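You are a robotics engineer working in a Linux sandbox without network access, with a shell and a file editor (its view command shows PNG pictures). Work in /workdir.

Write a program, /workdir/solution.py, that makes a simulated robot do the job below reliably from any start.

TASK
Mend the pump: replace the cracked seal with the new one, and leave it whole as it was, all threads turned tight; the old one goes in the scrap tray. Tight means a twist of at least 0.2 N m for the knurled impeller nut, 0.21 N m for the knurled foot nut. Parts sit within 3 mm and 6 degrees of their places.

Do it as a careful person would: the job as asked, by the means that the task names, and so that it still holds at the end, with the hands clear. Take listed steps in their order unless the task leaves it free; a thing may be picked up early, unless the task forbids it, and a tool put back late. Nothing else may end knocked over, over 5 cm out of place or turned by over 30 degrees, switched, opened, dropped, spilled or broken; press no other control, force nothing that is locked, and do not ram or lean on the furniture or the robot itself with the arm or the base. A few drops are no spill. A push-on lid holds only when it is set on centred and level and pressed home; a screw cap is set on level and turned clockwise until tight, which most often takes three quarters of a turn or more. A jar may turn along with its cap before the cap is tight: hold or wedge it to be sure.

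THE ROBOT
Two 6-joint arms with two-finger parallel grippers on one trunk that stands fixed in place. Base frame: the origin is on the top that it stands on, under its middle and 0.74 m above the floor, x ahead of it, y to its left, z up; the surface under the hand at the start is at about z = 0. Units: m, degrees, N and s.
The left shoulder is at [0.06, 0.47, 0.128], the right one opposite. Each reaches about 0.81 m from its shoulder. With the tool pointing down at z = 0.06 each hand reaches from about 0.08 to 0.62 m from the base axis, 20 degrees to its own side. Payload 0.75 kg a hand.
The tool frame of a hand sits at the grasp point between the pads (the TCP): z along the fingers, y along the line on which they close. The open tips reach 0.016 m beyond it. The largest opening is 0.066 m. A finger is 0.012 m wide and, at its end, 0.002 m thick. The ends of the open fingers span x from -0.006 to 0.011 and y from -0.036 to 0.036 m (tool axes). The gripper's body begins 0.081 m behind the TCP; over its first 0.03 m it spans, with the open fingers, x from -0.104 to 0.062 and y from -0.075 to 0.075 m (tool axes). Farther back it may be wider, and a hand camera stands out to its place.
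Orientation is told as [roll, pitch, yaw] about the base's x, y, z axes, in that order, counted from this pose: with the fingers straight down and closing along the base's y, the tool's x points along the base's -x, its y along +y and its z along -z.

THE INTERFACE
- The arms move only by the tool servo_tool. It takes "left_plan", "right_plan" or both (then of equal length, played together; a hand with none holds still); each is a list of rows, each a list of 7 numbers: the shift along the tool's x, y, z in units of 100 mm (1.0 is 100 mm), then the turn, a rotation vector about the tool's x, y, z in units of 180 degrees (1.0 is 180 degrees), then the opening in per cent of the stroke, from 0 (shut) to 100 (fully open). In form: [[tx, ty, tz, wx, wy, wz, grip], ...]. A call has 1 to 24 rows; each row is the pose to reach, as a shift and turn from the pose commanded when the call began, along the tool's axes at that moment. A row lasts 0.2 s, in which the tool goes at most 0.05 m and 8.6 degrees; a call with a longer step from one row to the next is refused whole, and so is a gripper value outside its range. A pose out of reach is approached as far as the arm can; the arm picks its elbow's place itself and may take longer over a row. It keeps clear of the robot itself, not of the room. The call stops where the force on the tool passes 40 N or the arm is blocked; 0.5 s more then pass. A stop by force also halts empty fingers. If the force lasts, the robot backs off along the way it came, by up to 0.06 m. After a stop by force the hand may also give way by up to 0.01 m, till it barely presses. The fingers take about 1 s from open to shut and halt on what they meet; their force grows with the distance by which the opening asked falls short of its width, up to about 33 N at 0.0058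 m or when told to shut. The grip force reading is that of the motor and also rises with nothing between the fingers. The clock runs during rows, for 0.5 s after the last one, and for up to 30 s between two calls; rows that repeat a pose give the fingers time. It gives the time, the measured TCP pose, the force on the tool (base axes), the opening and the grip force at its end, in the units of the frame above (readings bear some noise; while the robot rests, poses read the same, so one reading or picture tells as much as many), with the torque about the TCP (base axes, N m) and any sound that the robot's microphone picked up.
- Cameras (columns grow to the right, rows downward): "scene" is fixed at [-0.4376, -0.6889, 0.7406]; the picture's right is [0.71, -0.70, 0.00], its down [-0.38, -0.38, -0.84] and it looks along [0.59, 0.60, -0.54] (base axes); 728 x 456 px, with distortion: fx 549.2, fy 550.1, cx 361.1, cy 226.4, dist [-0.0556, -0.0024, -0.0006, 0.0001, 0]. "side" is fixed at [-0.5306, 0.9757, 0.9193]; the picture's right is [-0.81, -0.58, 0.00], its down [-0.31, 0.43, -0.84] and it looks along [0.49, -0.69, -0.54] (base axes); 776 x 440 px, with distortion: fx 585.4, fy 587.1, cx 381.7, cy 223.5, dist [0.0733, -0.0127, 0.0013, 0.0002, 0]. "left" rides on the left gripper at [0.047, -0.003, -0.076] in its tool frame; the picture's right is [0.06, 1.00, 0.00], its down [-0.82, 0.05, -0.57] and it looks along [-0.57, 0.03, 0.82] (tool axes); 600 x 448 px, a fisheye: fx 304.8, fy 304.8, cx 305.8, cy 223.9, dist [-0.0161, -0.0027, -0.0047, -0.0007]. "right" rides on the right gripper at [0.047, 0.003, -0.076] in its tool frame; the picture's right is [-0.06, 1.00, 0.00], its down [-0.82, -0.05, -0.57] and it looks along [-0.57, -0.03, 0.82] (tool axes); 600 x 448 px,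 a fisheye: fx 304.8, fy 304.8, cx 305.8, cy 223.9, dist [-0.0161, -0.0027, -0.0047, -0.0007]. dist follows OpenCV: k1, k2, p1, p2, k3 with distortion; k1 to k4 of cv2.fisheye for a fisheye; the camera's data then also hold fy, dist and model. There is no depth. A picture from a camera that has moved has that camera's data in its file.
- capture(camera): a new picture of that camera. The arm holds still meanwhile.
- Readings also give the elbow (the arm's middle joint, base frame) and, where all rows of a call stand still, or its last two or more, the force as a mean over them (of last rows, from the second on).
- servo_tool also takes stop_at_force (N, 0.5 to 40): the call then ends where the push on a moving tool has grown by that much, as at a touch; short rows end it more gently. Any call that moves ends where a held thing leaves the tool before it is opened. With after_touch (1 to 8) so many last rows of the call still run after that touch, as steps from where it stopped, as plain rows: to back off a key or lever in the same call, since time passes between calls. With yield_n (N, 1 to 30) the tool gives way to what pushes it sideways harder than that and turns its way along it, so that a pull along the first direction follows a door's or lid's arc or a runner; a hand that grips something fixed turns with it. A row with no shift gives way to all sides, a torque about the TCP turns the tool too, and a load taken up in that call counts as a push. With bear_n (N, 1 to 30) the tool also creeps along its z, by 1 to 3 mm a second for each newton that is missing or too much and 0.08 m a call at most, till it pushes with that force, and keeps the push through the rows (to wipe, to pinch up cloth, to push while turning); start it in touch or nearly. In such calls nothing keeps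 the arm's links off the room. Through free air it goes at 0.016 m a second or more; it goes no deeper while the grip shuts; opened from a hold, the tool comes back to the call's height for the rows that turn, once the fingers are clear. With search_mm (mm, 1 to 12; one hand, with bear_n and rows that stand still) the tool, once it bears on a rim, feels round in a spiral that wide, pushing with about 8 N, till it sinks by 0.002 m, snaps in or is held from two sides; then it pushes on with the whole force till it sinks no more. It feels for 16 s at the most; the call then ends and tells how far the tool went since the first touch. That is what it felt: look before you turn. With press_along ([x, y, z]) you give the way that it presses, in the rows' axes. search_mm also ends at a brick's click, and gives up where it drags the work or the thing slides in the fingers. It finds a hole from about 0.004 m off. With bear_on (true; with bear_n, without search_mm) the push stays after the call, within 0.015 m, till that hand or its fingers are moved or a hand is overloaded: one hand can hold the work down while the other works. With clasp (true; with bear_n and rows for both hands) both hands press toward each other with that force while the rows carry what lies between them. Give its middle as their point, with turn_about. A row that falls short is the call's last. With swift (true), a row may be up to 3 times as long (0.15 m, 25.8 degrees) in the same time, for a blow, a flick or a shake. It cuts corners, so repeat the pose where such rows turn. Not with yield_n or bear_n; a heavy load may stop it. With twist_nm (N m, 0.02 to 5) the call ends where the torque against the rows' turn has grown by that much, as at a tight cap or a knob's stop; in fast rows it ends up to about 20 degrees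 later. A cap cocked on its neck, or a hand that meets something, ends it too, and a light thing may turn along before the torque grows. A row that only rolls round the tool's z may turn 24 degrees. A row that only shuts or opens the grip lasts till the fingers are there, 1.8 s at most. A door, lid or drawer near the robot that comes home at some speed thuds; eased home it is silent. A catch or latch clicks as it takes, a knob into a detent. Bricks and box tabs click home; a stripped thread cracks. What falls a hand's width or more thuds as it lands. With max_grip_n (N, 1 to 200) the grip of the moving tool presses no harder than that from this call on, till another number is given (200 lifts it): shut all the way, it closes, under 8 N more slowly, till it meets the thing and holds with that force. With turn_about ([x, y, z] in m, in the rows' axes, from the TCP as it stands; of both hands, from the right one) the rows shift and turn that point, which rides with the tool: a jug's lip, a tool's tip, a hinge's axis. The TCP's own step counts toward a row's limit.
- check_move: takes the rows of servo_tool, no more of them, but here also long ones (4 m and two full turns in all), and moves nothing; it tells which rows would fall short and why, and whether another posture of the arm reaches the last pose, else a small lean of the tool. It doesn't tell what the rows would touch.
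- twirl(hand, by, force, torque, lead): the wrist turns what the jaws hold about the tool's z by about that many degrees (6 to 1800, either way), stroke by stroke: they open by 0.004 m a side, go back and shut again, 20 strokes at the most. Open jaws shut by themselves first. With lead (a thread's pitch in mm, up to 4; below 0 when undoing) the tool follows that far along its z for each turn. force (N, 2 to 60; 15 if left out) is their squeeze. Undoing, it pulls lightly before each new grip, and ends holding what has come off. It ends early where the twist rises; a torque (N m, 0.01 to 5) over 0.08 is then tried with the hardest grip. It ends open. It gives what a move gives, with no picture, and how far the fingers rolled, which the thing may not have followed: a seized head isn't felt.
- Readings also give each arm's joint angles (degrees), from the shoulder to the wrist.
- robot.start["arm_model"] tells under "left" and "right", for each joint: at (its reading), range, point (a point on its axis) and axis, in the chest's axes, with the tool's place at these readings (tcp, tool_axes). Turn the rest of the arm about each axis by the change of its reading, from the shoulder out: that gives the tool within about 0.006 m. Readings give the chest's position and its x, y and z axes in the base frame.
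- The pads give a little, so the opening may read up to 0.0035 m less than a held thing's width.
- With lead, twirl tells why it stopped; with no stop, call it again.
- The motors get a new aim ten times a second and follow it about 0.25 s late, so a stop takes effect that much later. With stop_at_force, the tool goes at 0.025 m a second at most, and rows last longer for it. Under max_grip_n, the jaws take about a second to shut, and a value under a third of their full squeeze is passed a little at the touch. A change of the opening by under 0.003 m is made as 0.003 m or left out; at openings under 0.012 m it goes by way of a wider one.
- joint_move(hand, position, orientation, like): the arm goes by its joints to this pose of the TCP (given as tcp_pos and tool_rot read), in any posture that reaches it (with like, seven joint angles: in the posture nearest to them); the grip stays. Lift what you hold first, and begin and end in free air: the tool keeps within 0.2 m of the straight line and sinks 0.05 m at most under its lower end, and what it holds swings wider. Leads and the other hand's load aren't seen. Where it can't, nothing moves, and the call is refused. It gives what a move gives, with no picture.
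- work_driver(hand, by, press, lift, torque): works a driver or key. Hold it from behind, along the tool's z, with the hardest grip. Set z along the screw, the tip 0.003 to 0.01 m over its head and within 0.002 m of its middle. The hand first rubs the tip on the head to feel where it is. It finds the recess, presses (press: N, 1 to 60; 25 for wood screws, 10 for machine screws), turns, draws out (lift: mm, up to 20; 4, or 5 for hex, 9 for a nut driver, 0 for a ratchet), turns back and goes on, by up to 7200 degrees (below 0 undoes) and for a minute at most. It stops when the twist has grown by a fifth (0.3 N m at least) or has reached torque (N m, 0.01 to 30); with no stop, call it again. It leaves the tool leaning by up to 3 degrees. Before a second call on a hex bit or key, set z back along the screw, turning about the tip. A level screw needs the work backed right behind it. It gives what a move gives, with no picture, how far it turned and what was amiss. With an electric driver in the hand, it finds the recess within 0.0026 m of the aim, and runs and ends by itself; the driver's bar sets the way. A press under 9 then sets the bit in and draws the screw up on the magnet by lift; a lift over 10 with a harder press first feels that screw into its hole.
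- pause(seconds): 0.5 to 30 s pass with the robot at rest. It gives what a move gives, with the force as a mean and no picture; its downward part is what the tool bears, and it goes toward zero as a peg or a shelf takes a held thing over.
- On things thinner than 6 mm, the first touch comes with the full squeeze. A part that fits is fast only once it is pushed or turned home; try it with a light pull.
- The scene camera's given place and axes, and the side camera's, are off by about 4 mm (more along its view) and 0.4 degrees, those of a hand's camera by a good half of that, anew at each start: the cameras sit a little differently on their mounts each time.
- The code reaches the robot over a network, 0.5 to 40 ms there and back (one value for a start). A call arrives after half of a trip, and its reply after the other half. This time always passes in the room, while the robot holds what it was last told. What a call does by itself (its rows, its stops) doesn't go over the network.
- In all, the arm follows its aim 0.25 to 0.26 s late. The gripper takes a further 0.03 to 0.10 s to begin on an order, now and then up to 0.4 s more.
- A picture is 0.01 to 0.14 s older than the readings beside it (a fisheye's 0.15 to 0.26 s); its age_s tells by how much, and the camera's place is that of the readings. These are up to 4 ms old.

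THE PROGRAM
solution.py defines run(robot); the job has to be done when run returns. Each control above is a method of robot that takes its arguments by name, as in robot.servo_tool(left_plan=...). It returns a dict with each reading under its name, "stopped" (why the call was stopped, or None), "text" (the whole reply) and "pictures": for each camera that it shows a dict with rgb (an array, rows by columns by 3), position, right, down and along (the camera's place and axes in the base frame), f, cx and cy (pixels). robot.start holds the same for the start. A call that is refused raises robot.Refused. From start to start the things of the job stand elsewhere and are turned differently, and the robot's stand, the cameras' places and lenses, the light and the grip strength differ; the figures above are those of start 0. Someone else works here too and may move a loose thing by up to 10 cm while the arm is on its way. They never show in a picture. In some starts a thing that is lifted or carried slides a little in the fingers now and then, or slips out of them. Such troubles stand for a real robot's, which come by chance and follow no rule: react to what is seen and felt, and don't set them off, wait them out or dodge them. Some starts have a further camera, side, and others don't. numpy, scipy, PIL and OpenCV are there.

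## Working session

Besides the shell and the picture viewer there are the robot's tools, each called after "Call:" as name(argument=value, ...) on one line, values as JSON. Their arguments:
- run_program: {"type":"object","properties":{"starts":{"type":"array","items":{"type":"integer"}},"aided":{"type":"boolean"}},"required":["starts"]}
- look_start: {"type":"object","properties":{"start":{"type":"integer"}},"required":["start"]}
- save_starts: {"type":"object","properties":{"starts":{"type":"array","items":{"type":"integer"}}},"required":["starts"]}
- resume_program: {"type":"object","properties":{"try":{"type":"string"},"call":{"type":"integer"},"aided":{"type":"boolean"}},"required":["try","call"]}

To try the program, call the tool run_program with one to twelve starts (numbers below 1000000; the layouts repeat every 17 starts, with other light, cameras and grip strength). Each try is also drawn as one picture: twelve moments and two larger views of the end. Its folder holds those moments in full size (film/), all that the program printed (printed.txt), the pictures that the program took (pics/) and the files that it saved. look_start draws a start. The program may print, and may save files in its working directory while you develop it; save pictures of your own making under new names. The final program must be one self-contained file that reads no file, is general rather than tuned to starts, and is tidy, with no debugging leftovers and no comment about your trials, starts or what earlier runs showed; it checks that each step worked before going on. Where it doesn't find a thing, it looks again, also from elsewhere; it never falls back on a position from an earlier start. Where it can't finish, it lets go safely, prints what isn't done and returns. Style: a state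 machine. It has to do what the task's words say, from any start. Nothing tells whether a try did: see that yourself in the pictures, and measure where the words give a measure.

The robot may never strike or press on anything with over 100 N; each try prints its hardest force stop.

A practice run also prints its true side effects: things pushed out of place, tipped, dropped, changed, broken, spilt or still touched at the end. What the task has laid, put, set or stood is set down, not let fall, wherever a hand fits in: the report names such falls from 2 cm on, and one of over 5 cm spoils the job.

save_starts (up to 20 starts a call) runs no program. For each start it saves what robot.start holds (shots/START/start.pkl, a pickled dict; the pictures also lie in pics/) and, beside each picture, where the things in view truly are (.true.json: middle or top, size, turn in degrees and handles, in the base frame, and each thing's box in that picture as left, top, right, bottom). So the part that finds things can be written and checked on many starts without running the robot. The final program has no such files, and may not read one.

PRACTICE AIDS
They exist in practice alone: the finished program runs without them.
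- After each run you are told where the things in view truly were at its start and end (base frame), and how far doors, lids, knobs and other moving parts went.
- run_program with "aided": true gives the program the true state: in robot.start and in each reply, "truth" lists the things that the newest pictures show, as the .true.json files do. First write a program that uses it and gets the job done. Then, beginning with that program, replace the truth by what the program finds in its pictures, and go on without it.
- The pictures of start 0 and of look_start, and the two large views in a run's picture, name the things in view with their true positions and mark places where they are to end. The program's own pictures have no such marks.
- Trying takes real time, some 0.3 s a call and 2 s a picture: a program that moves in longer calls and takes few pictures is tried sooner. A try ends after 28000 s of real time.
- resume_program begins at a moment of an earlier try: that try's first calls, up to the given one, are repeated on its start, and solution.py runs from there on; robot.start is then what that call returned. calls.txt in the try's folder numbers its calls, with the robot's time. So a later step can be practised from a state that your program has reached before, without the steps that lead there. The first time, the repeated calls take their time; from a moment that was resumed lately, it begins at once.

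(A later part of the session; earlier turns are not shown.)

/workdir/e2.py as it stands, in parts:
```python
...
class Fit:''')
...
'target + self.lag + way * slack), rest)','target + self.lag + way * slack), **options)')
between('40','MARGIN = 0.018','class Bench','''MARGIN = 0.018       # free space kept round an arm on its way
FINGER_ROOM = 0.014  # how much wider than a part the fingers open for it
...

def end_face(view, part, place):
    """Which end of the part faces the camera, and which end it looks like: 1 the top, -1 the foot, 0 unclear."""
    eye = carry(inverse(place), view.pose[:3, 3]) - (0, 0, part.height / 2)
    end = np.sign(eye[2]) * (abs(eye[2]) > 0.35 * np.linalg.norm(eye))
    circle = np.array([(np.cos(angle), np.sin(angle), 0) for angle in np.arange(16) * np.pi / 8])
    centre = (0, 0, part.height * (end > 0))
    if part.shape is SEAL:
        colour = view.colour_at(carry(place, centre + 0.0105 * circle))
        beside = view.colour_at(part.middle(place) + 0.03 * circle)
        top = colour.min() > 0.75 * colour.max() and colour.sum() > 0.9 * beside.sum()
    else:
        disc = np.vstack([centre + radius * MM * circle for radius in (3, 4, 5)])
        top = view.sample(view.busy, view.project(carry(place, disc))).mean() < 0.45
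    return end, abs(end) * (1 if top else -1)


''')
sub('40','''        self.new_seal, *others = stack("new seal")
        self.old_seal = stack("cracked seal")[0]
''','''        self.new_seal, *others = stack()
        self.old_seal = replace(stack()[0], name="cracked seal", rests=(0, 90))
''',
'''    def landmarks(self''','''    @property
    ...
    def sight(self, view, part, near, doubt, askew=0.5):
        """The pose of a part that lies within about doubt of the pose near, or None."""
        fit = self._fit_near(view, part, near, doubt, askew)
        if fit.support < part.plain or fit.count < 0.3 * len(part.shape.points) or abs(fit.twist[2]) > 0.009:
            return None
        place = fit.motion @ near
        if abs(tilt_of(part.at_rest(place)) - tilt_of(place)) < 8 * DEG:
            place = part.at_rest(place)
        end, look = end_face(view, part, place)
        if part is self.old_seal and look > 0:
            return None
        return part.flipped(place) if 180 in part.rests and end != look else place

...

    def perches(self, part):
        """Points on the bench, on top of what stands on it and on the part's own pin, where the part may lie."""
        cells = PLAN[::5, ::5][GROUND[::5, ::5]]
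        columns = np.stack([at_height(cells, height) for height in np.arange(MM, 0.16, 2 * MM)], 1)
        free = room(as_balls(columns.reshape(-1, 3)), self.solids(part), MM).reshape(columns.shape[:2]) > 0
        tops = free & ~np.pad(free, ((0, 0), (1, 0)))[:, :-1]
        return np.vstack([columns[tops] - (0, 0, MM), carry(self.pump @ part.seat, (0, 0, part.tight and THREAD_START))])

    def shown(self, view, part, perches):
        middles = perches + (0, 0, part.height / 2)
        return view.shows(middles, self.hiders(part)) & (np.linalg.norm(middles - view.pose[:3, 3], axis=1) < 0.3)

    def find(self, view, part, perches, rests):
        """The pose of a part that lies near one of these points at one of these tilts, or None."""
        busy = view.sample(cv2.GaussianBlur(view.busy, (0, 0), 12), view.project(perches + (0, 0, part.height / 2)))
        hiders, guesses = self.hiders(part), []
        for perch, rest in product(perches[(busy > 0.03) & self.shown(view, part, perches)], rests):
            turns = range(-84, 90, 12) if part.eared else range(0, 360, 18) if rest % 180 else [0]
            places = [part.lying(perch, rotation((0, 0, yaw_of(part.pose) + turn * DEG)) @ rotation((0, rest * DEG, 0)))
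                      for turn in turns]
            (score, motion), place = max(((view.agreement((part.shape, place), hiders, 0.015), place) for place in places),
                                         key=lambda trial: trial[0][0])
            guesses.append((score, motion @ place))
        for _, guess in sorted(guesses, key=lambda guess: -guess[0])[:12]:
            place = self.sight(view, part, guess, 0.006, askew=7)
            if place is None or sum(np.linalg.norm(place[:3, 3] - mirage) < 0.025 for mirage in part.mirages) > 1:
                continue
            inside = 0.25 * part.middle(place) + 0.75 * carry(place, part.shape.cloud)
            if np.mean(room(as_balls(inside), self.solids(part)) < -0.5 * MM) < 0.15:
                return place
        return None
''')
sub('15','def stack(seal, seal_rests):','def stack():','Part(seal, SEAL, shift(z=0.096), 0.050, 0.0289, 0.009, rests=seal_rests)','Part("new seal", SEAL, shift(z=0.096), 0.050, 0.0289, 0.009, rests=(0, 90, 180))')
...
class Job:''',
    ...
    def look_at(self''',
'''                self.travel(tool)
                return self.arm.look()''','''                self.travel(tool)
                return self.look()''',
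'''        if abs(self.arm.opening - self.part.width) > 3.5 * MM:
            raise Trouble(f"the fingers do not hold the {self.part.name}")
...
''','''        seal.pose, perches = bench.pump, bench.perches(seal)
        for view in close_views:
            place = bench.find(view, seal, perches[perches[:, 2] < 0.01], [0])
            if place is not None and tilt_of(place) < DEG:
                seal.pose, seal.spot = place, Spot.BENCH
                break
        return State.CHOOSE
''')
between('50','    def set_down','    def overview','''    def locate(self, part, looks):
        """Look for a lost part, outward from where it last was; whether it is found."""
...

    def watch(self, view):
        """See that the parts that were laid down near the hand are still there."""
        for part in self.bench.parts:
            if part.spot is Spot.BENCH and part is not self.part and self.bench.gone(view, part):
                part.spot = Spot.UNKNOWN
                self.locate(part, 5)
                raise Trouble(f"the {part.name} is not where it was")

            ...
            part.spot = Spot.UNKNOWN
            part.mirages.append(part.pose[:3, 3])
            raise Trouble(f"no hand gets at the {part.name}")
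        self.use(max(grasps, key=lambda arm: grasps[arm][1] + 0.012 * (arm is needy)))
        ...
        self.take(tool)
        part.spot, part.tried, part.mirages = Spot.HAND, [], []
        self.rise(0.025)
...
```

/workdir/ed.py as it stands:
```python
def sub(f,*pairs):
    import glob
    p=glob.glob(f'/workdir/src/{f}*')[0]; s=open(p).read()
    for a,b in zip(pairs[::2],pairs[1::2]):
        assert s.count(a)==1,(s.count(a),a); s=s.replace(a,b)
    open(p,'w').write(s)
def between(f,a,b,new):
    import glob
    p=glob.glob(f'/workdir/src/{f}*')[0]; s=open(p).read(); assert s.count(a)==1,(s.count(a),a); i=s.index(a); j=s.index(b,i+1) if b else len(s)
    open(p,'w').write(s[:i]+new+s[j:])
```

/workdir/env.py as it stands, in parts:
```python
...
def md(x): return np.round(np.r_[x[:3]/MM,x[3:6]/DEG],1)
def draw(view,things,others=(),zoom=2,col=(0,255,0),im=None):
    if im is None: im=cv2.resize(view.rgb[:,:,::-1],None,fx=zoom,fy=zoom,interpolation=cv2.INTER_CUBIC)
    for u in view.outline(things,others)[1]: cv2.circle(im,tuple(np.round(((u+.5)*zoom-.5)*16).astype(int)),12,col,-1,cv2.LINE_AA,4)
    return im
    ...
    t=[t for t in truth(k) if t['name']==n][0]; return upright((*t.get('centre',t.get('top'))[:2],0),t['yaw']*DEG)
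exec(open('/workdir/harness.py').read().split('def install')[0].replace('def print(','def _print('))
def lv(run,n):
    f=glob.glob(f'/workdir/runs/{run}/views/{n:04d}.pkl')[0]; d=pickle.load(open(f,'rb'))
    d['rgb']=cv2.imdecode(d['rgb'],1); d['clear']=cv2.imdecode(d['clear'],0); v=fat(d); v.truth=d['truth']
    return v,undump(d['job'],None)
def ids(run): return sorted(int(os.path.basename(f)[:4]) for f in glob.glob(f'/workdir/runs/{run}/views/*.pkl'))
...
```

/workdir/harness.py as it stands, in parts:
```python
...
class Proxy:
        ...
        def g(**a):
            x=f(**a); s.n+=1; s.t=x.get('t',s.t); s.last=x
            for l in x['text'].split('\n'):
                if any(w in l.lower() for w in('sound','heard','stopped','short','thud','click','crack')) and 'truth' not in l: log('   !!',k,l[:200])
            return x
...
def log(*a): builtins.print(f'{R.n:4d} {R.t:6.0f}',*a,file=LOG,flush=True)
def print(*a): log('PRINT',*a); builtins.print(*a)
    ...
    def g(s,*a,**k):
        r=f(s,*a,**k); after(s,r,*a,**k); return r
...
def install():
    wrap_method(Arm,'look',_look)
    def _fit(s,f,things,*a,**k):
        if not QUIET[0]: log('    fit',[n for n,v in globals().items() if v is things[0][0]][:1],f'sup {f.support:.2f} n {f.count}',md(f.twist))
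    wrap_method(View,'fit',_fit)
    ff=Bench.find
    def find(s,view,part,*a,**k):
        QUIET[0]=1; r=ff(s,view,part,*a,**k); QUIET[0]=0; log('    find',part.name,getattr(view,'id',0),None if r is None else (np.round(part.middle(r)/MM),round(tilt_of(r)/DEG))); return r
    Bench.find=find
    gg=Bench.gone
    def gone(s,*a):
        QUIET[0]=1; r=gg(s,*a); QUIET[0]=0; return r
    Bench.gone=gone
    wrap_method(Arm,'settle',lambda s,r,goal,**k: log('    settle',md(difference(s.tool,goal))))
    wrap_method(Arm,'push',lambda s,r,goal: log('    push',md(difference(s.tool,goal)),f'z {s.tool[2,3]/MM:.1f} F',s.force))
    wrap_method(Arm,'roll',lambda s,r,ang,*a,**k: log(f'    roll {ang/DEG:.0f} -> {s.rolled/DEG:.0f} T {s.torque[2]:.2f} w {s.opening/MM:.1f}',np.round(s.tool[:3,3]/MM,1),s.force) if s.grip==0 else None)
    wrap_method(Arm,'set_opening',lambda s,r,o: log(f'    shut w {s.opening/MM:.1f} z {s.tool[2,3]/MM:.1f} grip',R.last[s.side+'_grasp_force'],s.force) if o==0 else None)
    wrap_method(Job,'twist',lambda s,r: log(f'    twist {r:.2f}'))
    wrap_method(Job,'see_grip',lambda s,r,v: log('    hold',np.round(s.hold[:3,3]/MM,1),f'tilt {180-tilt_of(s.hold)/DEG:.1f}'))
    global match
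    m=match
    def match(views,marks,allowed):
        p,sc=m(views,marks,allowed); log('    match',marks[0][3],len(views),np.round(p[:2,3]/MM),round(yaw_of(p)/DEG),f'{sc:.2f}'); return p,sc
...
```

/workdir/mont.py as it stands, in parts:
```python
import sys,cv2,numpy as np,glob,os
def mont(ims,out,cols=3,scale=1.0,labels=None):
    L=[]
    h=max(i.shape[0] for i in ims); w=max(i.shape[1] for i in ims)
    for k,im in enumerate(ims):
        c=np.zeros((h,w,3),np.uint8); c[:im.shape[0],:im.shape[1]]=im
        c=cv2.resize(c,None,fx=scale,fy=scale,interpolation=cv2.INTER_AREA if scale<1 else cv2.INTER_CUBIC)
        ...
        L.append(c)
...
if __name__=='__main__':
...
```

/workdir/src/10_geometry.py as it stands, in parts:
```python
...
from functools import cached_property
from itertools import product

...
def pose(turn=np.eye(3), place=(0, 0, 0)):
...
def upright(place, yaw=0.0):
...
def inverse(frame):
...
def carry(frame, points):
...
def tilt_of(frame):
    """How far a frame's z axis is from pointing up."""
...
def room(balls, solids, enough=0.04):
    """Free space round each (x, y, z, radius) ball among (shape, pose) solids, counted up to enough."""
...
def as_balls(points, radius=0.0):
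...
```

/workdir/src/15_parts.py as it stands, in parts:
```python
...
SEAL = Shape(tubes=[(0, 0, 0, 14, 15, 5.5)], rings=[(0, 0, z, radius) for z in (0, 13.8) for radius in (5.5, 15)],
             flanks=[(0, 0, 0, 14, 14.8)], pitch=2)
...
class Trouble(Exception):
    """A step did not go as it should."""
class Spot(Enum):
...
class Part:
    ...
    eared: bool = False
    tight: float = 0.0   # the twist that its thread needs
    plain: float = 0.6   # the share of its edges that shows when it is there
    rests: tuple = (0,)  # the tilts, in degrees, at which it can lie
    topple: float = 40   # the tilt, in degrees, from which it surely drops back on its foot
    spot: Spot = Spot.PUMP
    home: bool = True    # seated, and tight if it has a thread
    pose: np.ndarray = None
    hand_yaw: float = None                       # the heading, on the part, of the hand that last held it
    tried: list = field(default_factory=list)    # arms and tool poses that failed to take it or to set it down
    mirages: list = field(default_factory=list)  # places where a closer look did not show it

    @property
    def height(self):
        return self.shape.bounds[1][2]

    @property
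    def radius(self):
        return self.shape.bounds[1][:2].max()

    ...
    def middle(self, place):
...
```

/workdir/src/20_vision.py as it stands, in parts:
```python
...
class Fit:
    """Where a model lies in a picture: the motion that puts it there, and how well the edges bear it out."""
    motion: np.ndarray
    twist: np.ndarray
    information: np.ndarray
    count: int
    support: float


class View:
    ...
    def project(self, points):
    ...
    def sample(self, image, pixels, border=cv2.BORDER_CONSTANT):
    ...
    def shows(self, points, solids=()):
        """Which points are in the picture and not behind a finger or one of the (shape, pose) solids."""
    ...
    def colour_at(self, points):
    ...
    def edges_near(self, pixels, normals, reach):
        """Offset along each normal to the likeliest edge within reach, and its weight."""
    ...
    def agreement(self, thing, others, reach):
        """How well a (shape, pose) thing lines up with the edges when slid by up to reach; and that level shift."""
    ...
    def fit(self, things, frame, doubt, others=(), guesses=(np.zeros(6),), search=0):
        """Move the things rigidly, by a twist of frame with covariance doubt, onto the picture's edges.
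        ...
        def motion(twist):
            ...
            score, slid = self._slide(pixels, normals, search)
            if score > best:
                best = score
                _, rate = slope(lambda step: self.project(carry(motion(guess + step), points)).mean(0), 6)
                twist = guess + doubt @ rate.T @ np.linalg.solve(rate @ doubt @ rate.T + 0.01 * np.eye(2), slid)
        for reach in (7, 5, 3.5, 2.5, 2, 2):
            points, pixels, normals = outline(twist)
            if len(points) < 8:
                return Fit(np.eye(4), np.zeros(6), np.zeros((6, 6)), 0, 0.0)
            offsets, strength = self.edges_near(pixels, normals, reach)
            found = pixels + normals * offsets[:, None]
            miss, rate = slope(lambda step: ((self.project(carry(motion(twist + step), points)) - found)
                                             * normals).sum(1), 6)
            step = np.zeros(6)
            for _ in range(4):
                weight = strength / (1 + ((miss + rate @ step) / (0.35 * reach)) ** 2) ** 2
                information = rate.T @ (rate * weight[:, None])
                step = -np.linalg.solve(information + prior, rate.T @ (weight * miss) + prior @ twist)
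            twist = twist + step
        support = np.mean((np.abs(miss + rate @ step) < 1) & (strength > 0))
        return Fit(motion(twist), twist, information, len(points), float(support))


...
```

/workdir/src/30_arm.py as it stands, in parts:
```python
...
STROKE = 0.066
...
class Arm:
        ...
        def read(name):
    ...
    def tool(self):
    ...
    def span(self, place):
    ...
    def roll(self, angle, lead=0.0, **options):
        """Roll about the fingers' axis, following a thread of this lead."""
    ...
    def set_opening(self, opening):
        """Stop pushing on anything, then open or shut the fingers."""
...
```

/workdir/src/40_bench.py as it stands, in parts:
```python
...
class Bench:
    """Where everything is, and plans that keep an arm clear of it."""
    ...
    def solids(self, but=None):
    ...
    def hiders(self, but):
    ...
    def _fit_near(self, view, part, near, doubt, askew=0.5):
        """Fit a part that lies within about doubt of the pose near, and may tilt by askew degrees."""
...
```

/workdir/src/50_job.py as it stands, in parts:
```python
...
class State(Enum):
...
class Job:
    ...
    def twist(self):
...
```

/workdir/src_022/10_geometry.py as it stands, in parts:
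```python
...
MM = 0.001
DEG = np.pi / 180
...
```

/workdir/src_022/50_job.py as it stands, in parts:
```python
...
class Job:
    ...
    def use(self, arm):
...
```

```bash
cd /workdir && cat > t3.py <<'E'
exec(open('env.py').read())
import collections
S=collections.defaultdict(list); E=collections.defaultdict(list)
for run in sys.argv[1:]:
  for n in ids(run):
    v,J=lv(run,n); B=J.bench
    if B.pump is None or J.state not in(State.PARK,State.FETCH,State.SCRAP,State.SEARCH): continue
    if J.holding: J.part.pose=J.arm.tool@J.hold
    for p in B.parts:
        if p.spot is Spot.BENCH and p.pose is not None and np.linalg.norm(p.pose[:3,3]-v.pose[:3,3])<.24:
            f=B._fit_near(v,p,p.pose,.01 if p is not J.part else .02); fr=f.count/len(p.shape.points)
            if fr>.3:
                S[p.name,p is J.part].append((f.support,fr,run[-2:],n))
                if f.support>p.plain and len(p.rests)>1:
                    pl=f.motion@p.pose; e=end_face(v,p,pl); E[p.name].append((e,run[-2:],n))
for k,l in sorted(S.items()):
    l.sort(); print(k,len(l),'med %.2f minfr %.2f'%(np.median([x[0] for x in l]),min(x[1] for x in l)),[(round(a,2),round(b,2),r,n) for a,b,r,n in l[:5]])
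for k,l in E.items(): print(k,collections.Counter(tuple(map(int,e)) for e,_,_ in l),[(r,n) for e,r,n in l if e[1]!=(-1 if k in('cracked seal','spacer') else 1)][:6])
E
(python3 t3.py 022_start51 022_start56 020_start36 > /tmp/a.txt 2>&1 & python3 t3.py 022_start60 022_start64 020_start48 > /tmp/b.txt 2>&1; wait; cat /tmp/a.txt; echo; cat /tmp/b.txt)
```

```text
('cracked seal', False) 10 med 0.87 minfr 0.44 [(0.82, 0.61, '56', 450), (0.83, 0.54, '56', 465), (0.83, 0.44, '56', 722), (0.83, 0.56, '51', 487), (0.86, 0.44, '56', 442)]
('cracked seal', True) 14 med 0.82 minfr 0.77 [(0.79, 0.77, '36', 437), (0.8, 0.78, '36', 434), (0.8, 0.77, '51', 456), (0.81, 0.78, '36', 488), (0.81, 0.78, '56', 433)]
('foot nut', False) 36 med 0.88 minfr 0.31 [(0.6, 0.74, '56', 644), (0.65, 0.39, '56', 306), (0.65, 0.44, '56', 773), (0.66, 0.69, '56', 287), (0.66, 0.75, '56', 647)]
('foot nut', True) 14 med 0.74 minfr 0.60 [(0.66, 0.61, '36', 197), (0.71, 0.61, '36', 856), (0.72, 0.6, '36', 954), (0.72, 0.61, '51', 131), (0.72, 0.61, '56', 891)]
('impeller', True) 11 med 0.88 minfr 0.94 [(0.79, 0.94, '36', 557), (0.79, 0.97, '36', 400), (0.81, 1.02, '36', 554), (0.86, 1.0, '56', 503), (0.87, 0.94, '56', 525)]
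('impeller nut', True) 9 med 0.73 minfr 0.74 [(0.68, 0.74, '36', 376), (0.68, 0.74, '36', 599), (0.7, 0.74, '36', 596), (0.71, 0.74, '51', 568), (0.73, 0.74, '51', 565)]
('new seal', False) 16 med 0.81 minfr 0.55 [(0.72, 0.75, '36', 448), (0.75, 0.66, '51', 422), (0.76, 0.75, '36', 464), (0.78, 0.55, '51', 432), (0.79, 0.74, '51', 365)]
('new seal', True) 11 med 0.78 minfr 0.68 [(0.18, 0.68, '36', 497), (0.73, 0.76, '36', 514), (0.75, 0.77, '56', 468), (0.75, 0.78, '36', 511), (0.77, 0.77, '51', 487)]
('spacer', False) 25 med 0.72 minfr 0.35 [(0.58, 0.35, '56', 468), (0.63, 0.79, '56', 503), (0.65, 0.76, '56', 522), (0.67, 0.77, '56', 402), (0.68, 0.72, '56', 525)]
('spacer', True) 14 med 0.75 minfr 0.79 [(0.69, 0.8, '36', 724), (0.72, 0.8, '36', 727), (0.72, 0.8, '56', 685), (0.73, 0.8, '56', 272), (0.74, 0.8, '51', 257)]
('strainer', False) 15 med 0.75 minfr 0.31 [(0.0, 0.31, '56', 518), (0.08, 0.42, '56', 725), (0.22, 0.56, '56', 722), (0.67, 0.37, '51', 247), (0.7, 0.7, '36', 596)]
('strainer', True) 8 med 0.85 minfr 0.57 [(0.13, 0.66, '56', 763), (0.79, 0.58, '36', 809), (0.83, 0.6, '51', 229), (0.85, 0.61, '36', 806), (0.85, 0.64, '36', 222)]
('suction plate', False) 7 med 0.90 minfr 0.31 [(0.85, 0.33, '56', 567), (0.89, 0.34, '56', 368), (0.9, 0.35, '51', 565), (0.9, 0.56, '56', 377), (0.92, 0.41, '56', 564)]
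('suction plate', True) 7 med 0.92 minfr 0.74 [(0.9, 0.78, '51', 312), (0.9, 0.79, '56', 644), (0.9, 0.74, '56', 647), (0.92, 0.74, '36', 680), (0.93, 0.8, '36', 310)]
foot nut Counter({(1, 1): 47, (1, -1): 2}) [('36', 299), ('36', 310)]
spacer Counter({(1, -1): 38}) []
new seal Counter({(1, 1): 26}) []
impeller nut Counter({(1, 1): 6, (1, -1): 3}) [('51', 376), ('51', 565), ('51', 568)]
cracked seal Counter({(1, -1): 24}) []

('cracked seal', False) 5 med 0.88 minfr 0.49 [(0.85, 0.62, '48', 659), (0.85, 0.59, '64', 478), (0.88, 0.72, '48', 656), (0.94, 0.72, '64', 444), (0.95, 0.49, '64', 471)]
('cracked seal', True) 9 med 0.85 minfr 0.77 [(0.74, 0.78, '48', 413), (0.8, 0.78, '60', 415), (0.82, 0.77, '64', 418), (0.83, 0.78, '48', 410), (0.85, 0.78, '64', 438)]
('foot nut', False) 26 med 0.90 minfr 0.32 [(0.56, 0.61, '60', 456), (0.81, 0.72, '48', 369), (0.84, 0.71, '48', 484), (0.85, 0.7, '48', 378), (0.86, 0.69, '48', 481)]
('foot nut', True) 18 med 0.76 minfr 0.60 [(0.68, 0.6, '64', 798), (0.7, 0.6, '60', 926), (0.71, 0.61, '64', 884), (0.72, 0.61, '60', 929), (0.73, 0.61, '48', 866)]
('impeller', False) 2 med 0.84 minfr 0.49 [(0.78, 0.49, '60', 461), (0.9, 0.7, '60', 464)]
('impeller', True) 9 med 0.86 minfr 0.94 [(0.8, 0.94, '64', 516), (0.84, 1.03, '64', 383), (0.85, 1.01, '48', 378), (0.85, 0.94, '60', 533), (0.86, 0.99, '64', 513)]
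('impeller nut', False) 8 med 0.84 minfr 0.74 [(0.81, 0.75, '48', 484), (0.82, 0.75, '48', 378), (0.83, 0.75, '48', 369), (0.84, 0.74, '48', 481), (0.85, 0.75, '64', 516)]
('impeller nut', True) 9 med 0.72 minfr 0.73 [(0.54, 0.74, '60', 356), (0.54, 0.74, '60', 592), (0.59, 0.74, '60', 589), (0.7, 0.73, '64', 555), (0.72, 0.74, '64', 357)]
('new seal', False) 3 med 0.83 minfr 0.46 [(0.8, 0.76, '60', 224), (0.83, 0.56, '60', 199), (0.89, 0.46, '60', 214)]
('new seal', True) 16 med 0.77 minfr 0.70 [(0.05, 0.72, '60', 450), (0.68, 0.78, '60', 488), (0.68, 0.76, '60', 421), (0.7, 0.76, '60', 481), (0.72, 0.71, '60', 424)]
('spacer', False) 16 med 0.77 minfr 0.32 [(0.69, 0.36, '64', 270), (0.7, 0.64, '60', 405), (0.72, 0.72, '60', 292), (0.74, 0.76, '60', 683), (0.75, 0.72, '60', 686)]
('spacer', True) 18 med 0.79 minfr 0.79 [(0.68, 0.8, '60', 727), (0.69, 0.8, '60', 248), (0.71, 0.8, '60', 772), (0.71, 0.8, '60', 277), (0.76, 0.8, '48', 237)]
('strainer', False) 30 med 0.82 minfr 0.30 [(0.53, 0.31, '60', 686), (0.55, 0.4, '48', 342), (0.65, 0.35, '64', 233), (0.72, 0.39, '64', 243), (0.73, 0.31, '64', 720)]
('strainer', True) 9 med 0.83 minfr 0.57 [(0.73, 0.59, '60', 815), (0.77, 0.57, '64', 759), (0.8, 0.61, '60', 811), (0.83, 0.62, '64', 756), (0.83, 0.6, '48', 745)]
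('suction plate', False) 8 med 0.92 minfr 0.34 [(0.88, 0.35, '48', 446), (0.89, 0.45, '60', 589), (0.91, 0.52, '48', 342), (0.91, 0.59, '48', 443), (0.93, 0.34, '60', 346)]
('suction plate', True) 9 med 0.92 minfr 0.74 [(0.9, 0.75, '60', 686), (0.9, 0.8, '60', 301), (0.91, 0.79, '64', 632), (0.92, 0.8, '48', 288), (0.92, 0.82, '60', 683)]
foot nut Counter({(1, 1): 42, (1, -1): 1}) [('60', 730)]
new seal Counter({(1, 1): 18}) []
spacer Counter({(1, -1): 32, (1, 1): 2}) [('64', 259), ('64', 270)]
impeller nut Counter({(1, 1): 16, (1, -1): 1}) [('60', 592)]
cracked seal Counter({(1, -1): 14}) []
```

```bash
cd /workdir && cat > d3.py <<'E'
exec(open('env.py').read())
def crop(run,n,name,r=60,z=2):
    v,J=lv(run,n); ps=[p for p in J.bench.parts if p.name==name and p.spot is Spot.BENCH]; p=min(ps,key=lambda p:np.linalg.norm(p.pose[:3,3]-v.pose[:3,3]))
    u=v.project(p.middle(p.pose)); im=np.pad(v.rgb[:,:,::-1],((r+200,r+200),(r+200,r+200),(0,0)))
    x,y=np.round(u).astype(int)+200; return cv2.resize(im[y:y+2*r,x:x+2*r],None,fx=z,fy=z,interpolation=cv2.INTER_CUBIC)
L=[('022_start51',376,'impeller nut'),('022_start51',565,'impeller nut'),('022_start51',568,'impeller nut'),('022_start60',592,'impeller nut'),('020_start36',299,'foot nut'),('020_start36',310,'foot nut'),('022_start60',730,'foot nut'),('022_start60',356,'impeller nut')]
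mont([crop(*l) for l in L],'v/a.png',4,1.0,[l[1] for l in L])
E
python3 d3.py
```

```text
(no output)
```

View /workdir/v/a.png

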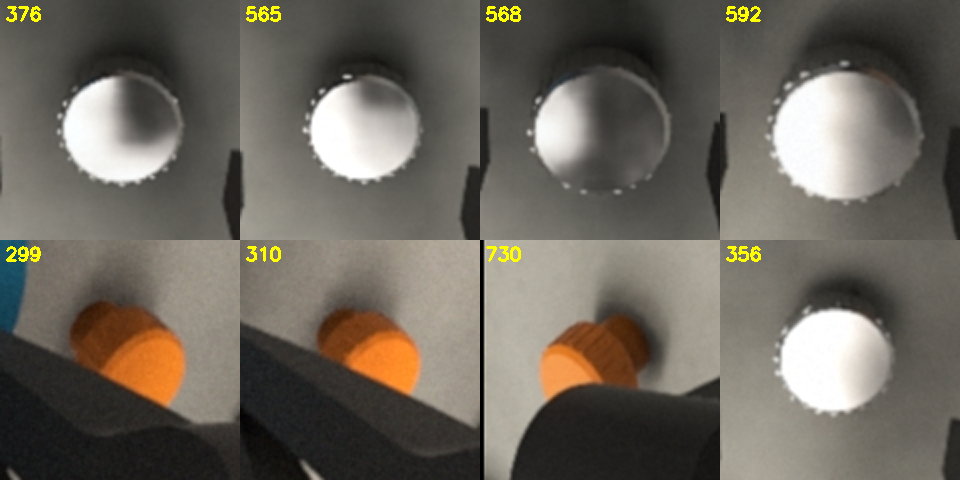

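```bash
cd /workdir && cat > e3.py <<'E'
from ed import *
between('40','def end_face','class Bench','''def end_face(view, part, place):
    """Which end of the part faces the camera, and which end it looks like: 1 the top, -1 the foot, 0 unclear.

    A seal's top is white, and a nut's top has no hole.
    """
    eye = carry(inverse(place), view.pose[:3, 3]) - (0, 0, part.height / 2)
    end = np.sign(eye[2])
    circle = np.array([(np.cos(angle), np.sin(angle), 0) for angle in np.arange(16) * np.pi / 8])
    ring = carry(place, (0.0105 if part.shape is SEAL else 0.0045) * circle + (0, 0, part.height * (end > 0)))
    if abs(eye[2]) < 0.35 * np.linalg.norm(eye) or view.shows(ring).mean() < 0.8:
        return 0, 0
    if part.shape is SEAL:
        colour, beside = view.colour_at(ring), view.colour_at(part.middle(place) + 0.03 * circle)
        top = colour.min() > 0.75 * colour.max() and colour.sum() > 0.9 * beside.sum()
    else:
        pixels = view.project(ring)
        outward = pixels - pixels.mean(0)
        top = np.median(view.edges_near(pixels, outward / np.linalg.norm(outward, axis=1)[:, None], 3)[1]) < 0.4
    return end, 1 if top else -1


''')
E
python3 e3.py; cat > t4.py <<'E'
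exec(open('env.py').read())
ims=[]
for run,n,name in eval(sys.argv[1]):
    v,J=lv(run,n); B=J.bench; p=[p for p in B.parts if p.name==name and p.spot is Spot.UNKNOWN][-1]
    t=time.time(); P=B.perches(p); t1=time.time(); r=B.find(v,p,P,p.rests)
    print(n,name,len(P),f'{t1-t:.1f} {time.time()-t1:.1f}s',None if r is None else (np.round(p.middle(r)/MM),round(tilt_of(r)/DEG),round(B._fit_near(v,p,r,.003).support,2)),flush=True)
    if r is not None:
        im=draw(v,[(p.shape,r)],zoom=3); u=np.round(v.project(p.middle(r))*3).astype(int); im=np.pad(im,((150,150),(150,150),(0,0))); ims.append(im[u[1]:u[1]+300,u[0]:u[0]+300])
mont(ims,sys.argv[2],4,1.0,list(range(30)))
E
R=021_start48; (python3 t4.py "[('$R',458,'foot nut'),('$R',480,'spacer'),('$R',500,'impeller nut'),('$R',517,'foot nut'),('$R',534,'spacer')]" v/a.png > /tmp/a.txt 2>&1 & python3 t4.py "[('$R',554,'impeller'),('$R',573,'suction plate'),('$R',591,'strainer'),('$R',614,'new seal')]" v/b.png > /tmp/b.txt 2>&1; wait; cat /tmp/a.txt /tmp/b.txt)
```

```text
458 foot nut 1553 0.4 12.2s (array([ 64., 270.,  37.]), 12, 0.62)
480 spacer 1553 0.5 4.4s (array([183.,  17.,  13.]), 90, 0.67)
500 impeller nut 1553 0.4 7.1s (array([202., 316.,   7.]), 180, 0.9)
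517 foot nut 1553 0.1 10.8s (array([289., 424.,  12.]), 180, 0.87)
534 spacer 1553 0.3 5.0s (array([241., 111.,   9.]), 90, 0.82)
554 impeller 1553 0.3 0.5s (array([284., 387.,  15.]), 0, 0.92)
573 suction plate 1540 0.2 7.3s (array([104., 293.,  11.]), 0, 0.96)
591 strainer 1537 0.3 6.8s (array([243., 252.,  20.]), 0, 0.84)
614 new seal 1536 0.2 4.0s (array([ 45., 192.,  16.]), 90, 0.94)
```

View /workdir/v/a.png

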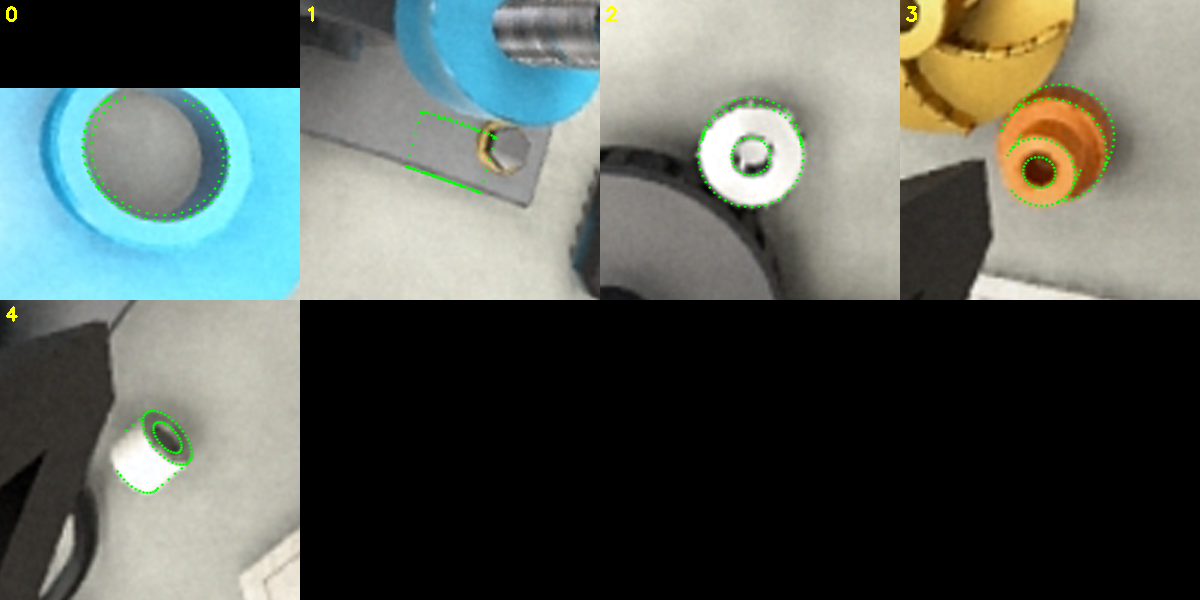

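```bash
cd /workdir && cat > d4.py <<'E'
exec(open('env.py').read())
v,J=lv('021_start48',480); B=J.bench; p=[p for p in B.parts if p.name=='spacer' and p.spot is Spot.UNKNOWN][-1]
P=B.perches(p); i=np.argsort(np.linalg.norm(P[:,:2]-(.066,-.055),axis=1))[:4]; print(P[i],B.shown(v,p,P[i]))
for q in P[i]:
    s,m=v.agreement((p.shape,upright(q)),B.hiders(p),.015); g=m@upright(q); f=B._fit_near(v,p,g,.006,7); print(round(s,2),np.round(g[:3,3]/MM),f.support,f.count,md(f.twist))
print(v.sample(cv2.GaussianBlur(v.busy,(0,0),12),v.project(P[i])))
E
python3 d4.py
```

```text
[[ 0.075 -0.05   0.   ]
 [ 0.05  -0.05   0.   ]
 [ 0.075 -0.075  0.   ]
 [ 0.05  -0.075  0.   ]] [ True  True  True  True]
0.26 [ 60. -48.  -0.] 0.7105263157894737 114 -3.9 -6.0 -0.2 -10.9 7.9 0.0
0.6 [ 57. -52.   0.] 0.7672413793103449 116 -1.4 -2.0 -1.7 -11.6 8.3 0.0
0.07 [ 72. -63.   0.] 0.23423423423423423 111 -0.2 0.1 -0.0 -0.8 -0.6 -0.0
0.19 [ 57. -58.  -0.] 0.811965811965812 117 -1.4 3.7 -3.0 -12.1 8.6 -0.0
[0.2891981  0.61663216 0.13360311 0.27661696]
```

```bash
cd /workdir && cat > e4.py <<'E'
from ed import *
sub('20','''    support: float
''','''    support: float
    weakest: float  # the support of the edges that run the way which has the least
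''','return Fit(np.eye(4), np.zeros(6), np.zeros((6, 6)), 0, 0.0)','return Fit(np.eye(4), np.zeros(6), np.zeros((6, 6)), 0, 0.0, 0.0)',
'''        support = np.mean((np.abs(miss + rate @ step) < 1) & (strength > 0))
        return Fit(motion(twist), twist, information, len(points), float(support))''',
'''        borne = normals[(np.abs(miss + rate @ step) < 1) & (strength > 0)]
        by_way = np.linalg.eigvals(np.linalg.pinv(normals.T @ normals) @ borne.T @ borne).real
        return Fit(motion(twist), twist, information, len(points), len(borne) / len(points), by_way.min())''')
sub('15','''    hand_yaw: float = None                       # the heading, on the part, of the hand that last held it
    tried: list = field(default_factory=list)    # arms and tool poses that failed to take it or to set it down
    mirages: list = field(default_factory=list)  # places where a closer look did not show it
''','''    hand_yaw: float = None                     # the heading, on the part, of the hand that last held it
    tried: list = field(default_factory=list)  # arms and tool poses that failed to take it or to set it down
''')
sub('40','''        if fit.support < part.plain or fit.count < 0.3 * len(part.shape.points) or abs(fit.twist[2]) > 0.009:
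            return None
''','''        if fit.support < part.plain or fit.weakest < part.plain - 0.2 or abs(fit.twist[2]) > 0.009:
            return self.sight(view, part, near, doubt, 7) if askew < 7 else None
        if fit.count < 0.3 * len(part.shape.points):
            return None
''',
'"""The pose of a part that lies near one of these points at one of these tilts, or None."""','"""The poses, likeliest first, at which the part seems to lie near one of these points at one of these tilts."""',
'''            place = self.sight(view, part, guess, 0.006, askew=7)
            if place is None or sum(np.linalg.norm(place[:3, 3] - mirage) < 0.025 for mirage in part.mirages) > 1:
                continue
            inside = 0.25 * part.middle(place) + 0.75 * carry(place, part.shape.cloud)
            if np.mean(room(as_balls(inside), self.solids(part)) < -0.5 * MM) < 0.15:
                return place
        return None
''','''            place = self.sight(view, part, guess, 0.006)
            if place is not None:
                inside = 0.25 * part.middle(place) + 0.75 * carry(place, part.shape.cloud)
                if np.mean(room(as_balls(inside), self.solids(part)) < -0.5 * MM) < 0.15:
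                    yield place
''','''        for _, guess in sorted(guesses, key=lambda guess: -guess[0])[:12]:
            place = self.sight(view, part, guess, 0.006)
''','''        for score, guess in sorted(guesses, key=lambda guess: -guess[0])[:20]:
            place = self.sight(view, part, guess, 0.006) if score > 0.25 else None
''')
sub('50','''            part.spot = Spot.UNKNOWN
            part.mirages.append(part.pose[:3, 3])
            raise Trouble(f"no hand''','''            part.spot = Spot.UNKNOWN
            raise Trouble(f"no hand''','''                part.mirages.append(part.pose[:3, 3])
''','','part.spot, part.tried, part.mirages = Spot.HAND, [], []','part.spot, part.tried = Spot.HAND, []',
'''        for view in close_views:
            place = bench.find(view, seal, perches[perches[:, 2] < 0.01], [0])
            if place is not None and tilt_of(place) < DEG:
                seal.pose, seal.spot = place, Spot.BENCH
                break
''','''        for place in chain(*(bench.find(view, seal, perches[perches[:, 2] < 0.01], [0]) for view in close_views)):
            if tilt_of(place) < DEG:
                seal.pose, seal.spot = place, Spot.BENCH
                break
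''')
between('50','    def locate','    def watch','''    def peer(self, target, distance, attempt):
        """A picture of a place, with the nearer hand if both are free and from a side that varies; or None."""
        with suppress(Trouble):
            if not self.holding:
                self.use(min(self.arms, key=lambda arm: arm.span(target) - 0.12 * (arm is self.arm)))
                self.arm.set_opening(STROKE)
            return self.look_at(target, distance, np.roll([0, 90, -90, 150, -45, 45], -attempt))
        return None

    def locate(self, part, looks):
        """Look for a lost part, outward from where it last was, till two views agree on it; whether they do."""
        bench, mirages = self.bench, []
        perches = bench.perches(part)
        chance = np.exp(-np.linalg.norm(perches[:, :2] - part.pose[:2, 3], axis=1) / 0.1)
        nearness = np.exp(-cdist(perches, perches, "sqeuclidean") / 0.04 ** 2)
        for attempt in range(looks):
            best = np.argmax(nearness @ chance / np.sqrt(nearness.sum(1)))
            chance *= 1 - 0.5 * nearness[best]
            view = self.peer(perches[best], 0.15, attempt)
            if view is None:
                continue
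            chance[bench.shown(view, part, perches)] *= 0.15
            for place in bench.find(view, part, perches, part.rests):
                if sum(np.linalg.norm(part.middle(place) - at) < 0.02 for at, _ in mirages) > 1 or any(
                        np.linalg.norm(part.middle(place) - at) < 0.02 for at, when in mirages if when == attempt):
                    continue
                mirages.append((part.middle(place), attempt))
                closer = self.peer(part.middle(place), 0.08, attempt + 1)
                seen = None if closer is None else bench.sight(closer, part, place, 0.012)
                if seen is not None:
                    bench.note_found(part, seen)
                    return True
        return False

''')
sub('40','''    def perches(self''','''    def note_found(self, part, place):
        on_pin = np.abs(carry(inverse(self.pump @ part.seat), place[:3, 3])) < (0.004, 0.004, 0.012)
        part.spot = Spot.PUMP if on_pin.all() and tilt_of(place) < 10 * DEG else Spot.BENCH
        part.pose, part.home, part.hand_yaw = place, False, None

    def perches(self''')
sub('10','import product','import chain, product')
s=open('harness.py').read()
a=s.index("    def find(s,view,part"); b=s.index("    Bench.find=find")
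s=s[:a]+'''    def find(s,view,part,*a,**k):
        QUIET[0]=1
        for r in ff(s,view,part,*a,**k):
            f=s._fit_near(view,part,r,.003); QUIET[0]=0; log('    find',part.name,getattr(view,'id',0),np.round(part.middle(r)/MM),round(tilt_of(r)/DEG),f'{f.support:.2f} {f.weakest:.2f}'); yield r; QUIET[0]=1
        QUIET[0]=0
'''+s[b:]
s=s.replace("f'sup {f.support:.2f} n","f'sup {f.support:.2f}/{f.weakest:.2f} n")
open('harness.py','w').write(s)
E
python3 e4.py; cat > t4.py <<'E'
exec(open('env.py').read())
for run,n,name in eval(sys.argv[1]):
    v,J=lv(run,n); B=J.bench; p=[p for p in B.parts if p.name==name and p.spot is Spot.UNKNOWN][-1]
    t=time.time(); P=B.perches(p); rs=list(B.find(v,p,P,p.rests))
    print(n,name,f'{time.time()-t:.1f}s',[(*np.round(p.middle(r)/MM).astype(int).tolist(),round(tilt_of(r)/DEG),'%.2f/%.2f'%((f:=B._fit_near(v,p,r,.003)).support,f.weakest)) for r in rs],flush=True)
E
R=021_start48; (python3 t4.py "[('$R',458,'foot nut'),('$R',480,'spacer'),('$R',500,'impeller nut'),('$R',517,'foot nut'),('$R',534,'spacer')]" > /tmp/a.txt 2>&1 & python3 t4.py "[('$R',554,'impeller'),('$R',573,'suction plate'),('$R',591,'strainer'),('$R',614,'new seal'),('$R',614,'impeller nut'),('$R',591,'spacer')]" > /tmp/b.txt 2>&1; wait; cat /tmp/a.txt /tmp/b.txt); python3 t3.py 022_start51 022_start60 020_start36 | grep Counter
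```

```text
458 foot nut 13.5s [(64, 270, 37, 12, '0.62/0.59')]
480 spacer 5.2s [(57, -52, 6, 0, '0.71/0.67'), (137, -138, 53, 90, '0.65/0.58'), (167, 18, 15, 90, '0.71/0.44'), (136, -193, 54, 90, '0.82/0.53')]
500 impeller nut 8.2s [(202, 316, 7, 180, '0.90/0.89'), (272, 470, 36, 0, '0.70/0.68'), (203, 316, 5, 180, '0.88/0.83'), (199, 320, 26, 180, '0.61/0.56'), (67, 265, 12, 90, '0.61/0.56'), (200, 319, 30, 180, '0.54/0.48'), (71, 270, 2, 0, '0.56/0.37'), (206, 267, 51, 0, '0.59/0.58'), (272, 469, 35, 0, '0.70/0.68'), (304, 212, 58, 90, '0.58/0.48')]
517 foot nut 12.5s [(289, 424, 12, 180, '0.88/0.86'), (289, 424, 12, 180, '0.88/0.86'), (284, 426, 13, 180, '0.83/0.81'), (284, 426, 13, 180, '0.83/0.81'), (203, 329, 14, 180, '0.35/0.32'), (242, 403, 44, 180, '0.66/0.64'), (209, 283, 39, 9, '0.63/0.62'), (258, 304, 11, 180, '0.50/0.44')]
534 spacer 5.8s [(241, 111, 9, 90, '0.82/0.77'), (241, 111, 9, 90, '0.79/0.76'), (123, 115, 108, 90, '0.67/0.48')]
554 impeller 1.8s [(284, 387, 15, 0, '0.91/0.85'), (284, 387, 15, 0, '0.92/0.87'), (284, 387, 15, 0, '0.91/0.85'), (284, 387, 15, 0, '0.91/0.85'), (89, 280, 25, 19, '0.72/0.59')]
573 suction plate 8.8s [(104, 293, 11, 0, '0.95/0.94'), (104, 293, 11, 0, '0.95/0.94'), (104, 293, 11, 0, '0.95/0.94'), (194, 257, 38, 0, '0.65/0.62'), (104, 293, 11, 0, '0.95/0.94')]
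591 strainer 8.3s [(243, 252, 20, 0, '0.84/0.75'), (243, 252, 20, 0, '0.84/0.75'), (111, 297, 21, 0, '0.51/0.48'), (111, 296, 22, 0, '0.49/0.39'), (243, 252, 20, 0, '0.84/0.75')]
614 new seal 4.9s [(45, 192, 17, 90, '0.93/0.54'), (45, 192, 17, 90, '0.93/0.53'), (45, 192, 17, 90, '0.94/0.57'), (190, 133, 110, 90, '0.63/0.58')]
614 impeller nut 4.7s [(45, 192, 18, 90, '0.78/0.69'), (45, 192, 18, 90, '0.79/0.76'), (36, 203, 13, 90, '0.51/0.46'), (192, 133, 112, 90, '0.59/0.47'), (186, 192, 18, 90, '0.44/0.39'), (194, 211, 7, 180, '0.72/0.62'), (195, 213, 7, 180, '0.71/0.61'), (78, 116, 19, 90, '0.35/0.10'), (163, 174, 20, 90, '0.69/0.33'), (78, 114, 17, 90, '0.50/0.31'), (194, 211, 7, 180, '0.72/0.62'), (246, 198, 14, 90, '0.52/0.30'), (81, 94, 19, 90, '0.39/0.27')]
591 spacer 5.9s [(297, 448, 8, 0, '0.83/0.83'), (297, 448, 8, 0, '0.83/0.83'), (190, 135, 15, 90, '0.78/0.78'), (304, 455, 10, 90, '0.63/0.60'), (290, 356, 9, 90, '0.72/0.50'), (297, 448, 8, 0, '0.83/0.83'), (46, 276, 9, 90, '0.75/0.55'), (304, 455, 10, 79, '0.62/0.60')]
foot nut Counter({(1, 1): 30, (0, 0): 6}) [('60', 730), ('36', 244), ('36', 253), ('36', 299), ('36', 310), ('36', 766)]
spacer Counter({(1, -1): 36, (0, 0): 4}) [('51', 487), ('60', 356), ('60', 589), ('36', 390)]
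new seal Counter({(1, 1): 30, (0, 0): 2}) [('51', 432), ('60', 214)]
impeller nut Counter({(1, 1): 9}) []
cracked seal Counter({(1, -1): 17}) []
```

```bash
cd /workdir && cat > t5.py <<'E'
exec(open('env.py').read())
import collections
S=collections.defaultdict(list)
for run in sys.argv[1:]:
  for n in ids(run)[::2]:
    v,J=lv(run,n); B=J.bench
    if B.pump is None or J.state not in(State.PARK,State.FETCH,State.SCRAP,State.SEARCH): continue
    if J.holding: J.part.pose=J.arm.tool@J.hold
    for p in B.parts:
        if p.spot is Spot.BENCH and p.pose is not None and np.linalg.norm(p.pose[:3,3]-v.pose[:3,3])<.3:
            f=B._fit_near(v,p,p.pose,.01); pl=f.motion@p.pose
            if f.count/len(p.shape.points)>.5 and f.support>p.plain:
                ins=0.25*p.middle(pl)+0.75*carry(pl,p.shape.cloud); ins=ins[v.shows(ins,B.hiders(p))]
                h=cv2.cvtColor(np.float32([[v.colour_at(ins)/255]]),cv2.COLOR_RGB2HSV)[0,0]
                S[p.name].append((*h,v.agreement((p.shape,pl),B.hiders(p),.005)[0],f.weakest))
for k,l in sorted(S.items()):
    l=np.array(l); print(k,len(l),'min',np.round(l.min(0),2),'med',np.round(np.median(l,0),2),'max',np.round(l.max(0),2))
E
(python3 t5.py 022_start51 022_start56 020_start36 019_start34 > /tmp/a.txt 2>&1 & python3 t5.py 022_start60 022_start64 020_start48 018_start30 > /tmp/b.txt 2>&1; wait; cat /tmp/a.txt; echo; cat /tmp/b.txt)
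```

```text
cracked seal 19 min [20.01  0.11  0.23  0.55  0.71] med [30.42  0.44  0.41  0.67  0.8 ] max [51.87  0.53  1.    0.82  0.9 ]
foot nut 33 min [14.17  0.5   0.43  0.48  0.57] med [25.63  0.79  0.68  0.71  0.72] max [28.12  0.85  0.94  0.8   0.94]
impeller 13 min [35.16  0.24  0.33  0.61  0.75] med [39.31  0.71  0.44  0.68  0.84] max [62.66  0.77  0.97  0.76  0.92]
impeller nut 15 min [28.17  0.01  0.26  0.35  0.45] med [36.25  0.1   0.48  0.6   0.65] max [245.4    0.17   1.     0.76   0.87]
new seal 15 min [30.71  0.04  0.23  0.67  0.66] med [37.98  0.08  0.78  0.77  0.78] max [60.77  0.25  1.    0.8   0.9 ]
spacer 37 min [28.28  0.    0.45  0.55  0.52] med [48.51  0.06  0.86  0.67  0.69] max [237.77   0.18   0.99   0.74   0.81]
strainer 11 min [6.76 0.01 0.19 0.34 0.52] med [36.03  0.06  0.24  0.56  0.72] max [278.55   0.09   0.35   0.68   0.88]
suction plate 12 min [189.79   0.39   0.46   0.76   0.87] med [195.78   0.62   0.7    0.83   0.9 ] max [205.87   0.72   0.79   0.87   0.93]

cracked seal 9 min [23.97  0.43  0.29  0.62  0.68] med [28.28  0.47  0.43  0.67  0.84] max [31.98  0.51  0.63  0.76  0.93]
foot nut 25 min [22.33  0.5   0.45  0.64  0.67] med [25.79  0.8   0.8   0.7   0.77] max [30.26  0.88  0.99  0.76  0.92]
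impeller 3 min [36.09  0.71  0.45  0.66  0.76] med [38.61  0.72  0.46  0.66  0.81] max [38.88  0.73  0.46  0.71  0.84]
impeller nut 11 min [1.44 0.   0.29 0.34 0.52] med [17.88  0.04  0.57  0.55  0.73] max [267.69   0.09   1.     0.75   0.87]
new seal 7 min [24.54  0.07  0.61  0.69  0.65] med [32.53  0.13  0.78  0.74  0.8 ] max [45.93  0.16  0.98  0.8   0.9 ]
spacer 21 min [9.87 0.04 0.5  0.46 0.62] med [34.88  0.09  0.73  0.66  0.75] max [52.74  0.13  0.96  0.72  0.81]
strainer 8 min [8.16 0.03 0.2  0.57 0.76] med [27.71  0.05  0.29  0.66  0.84] max [248.91   0.09   0.35   0.68   0.91]
suction plate 6 min [192.07   0.59   0.53   0.78   0.87] med [197.13   0.64   0.76   0.8    0.9 ] max [201.18   0.75   0.99   0.81   0.93]
```

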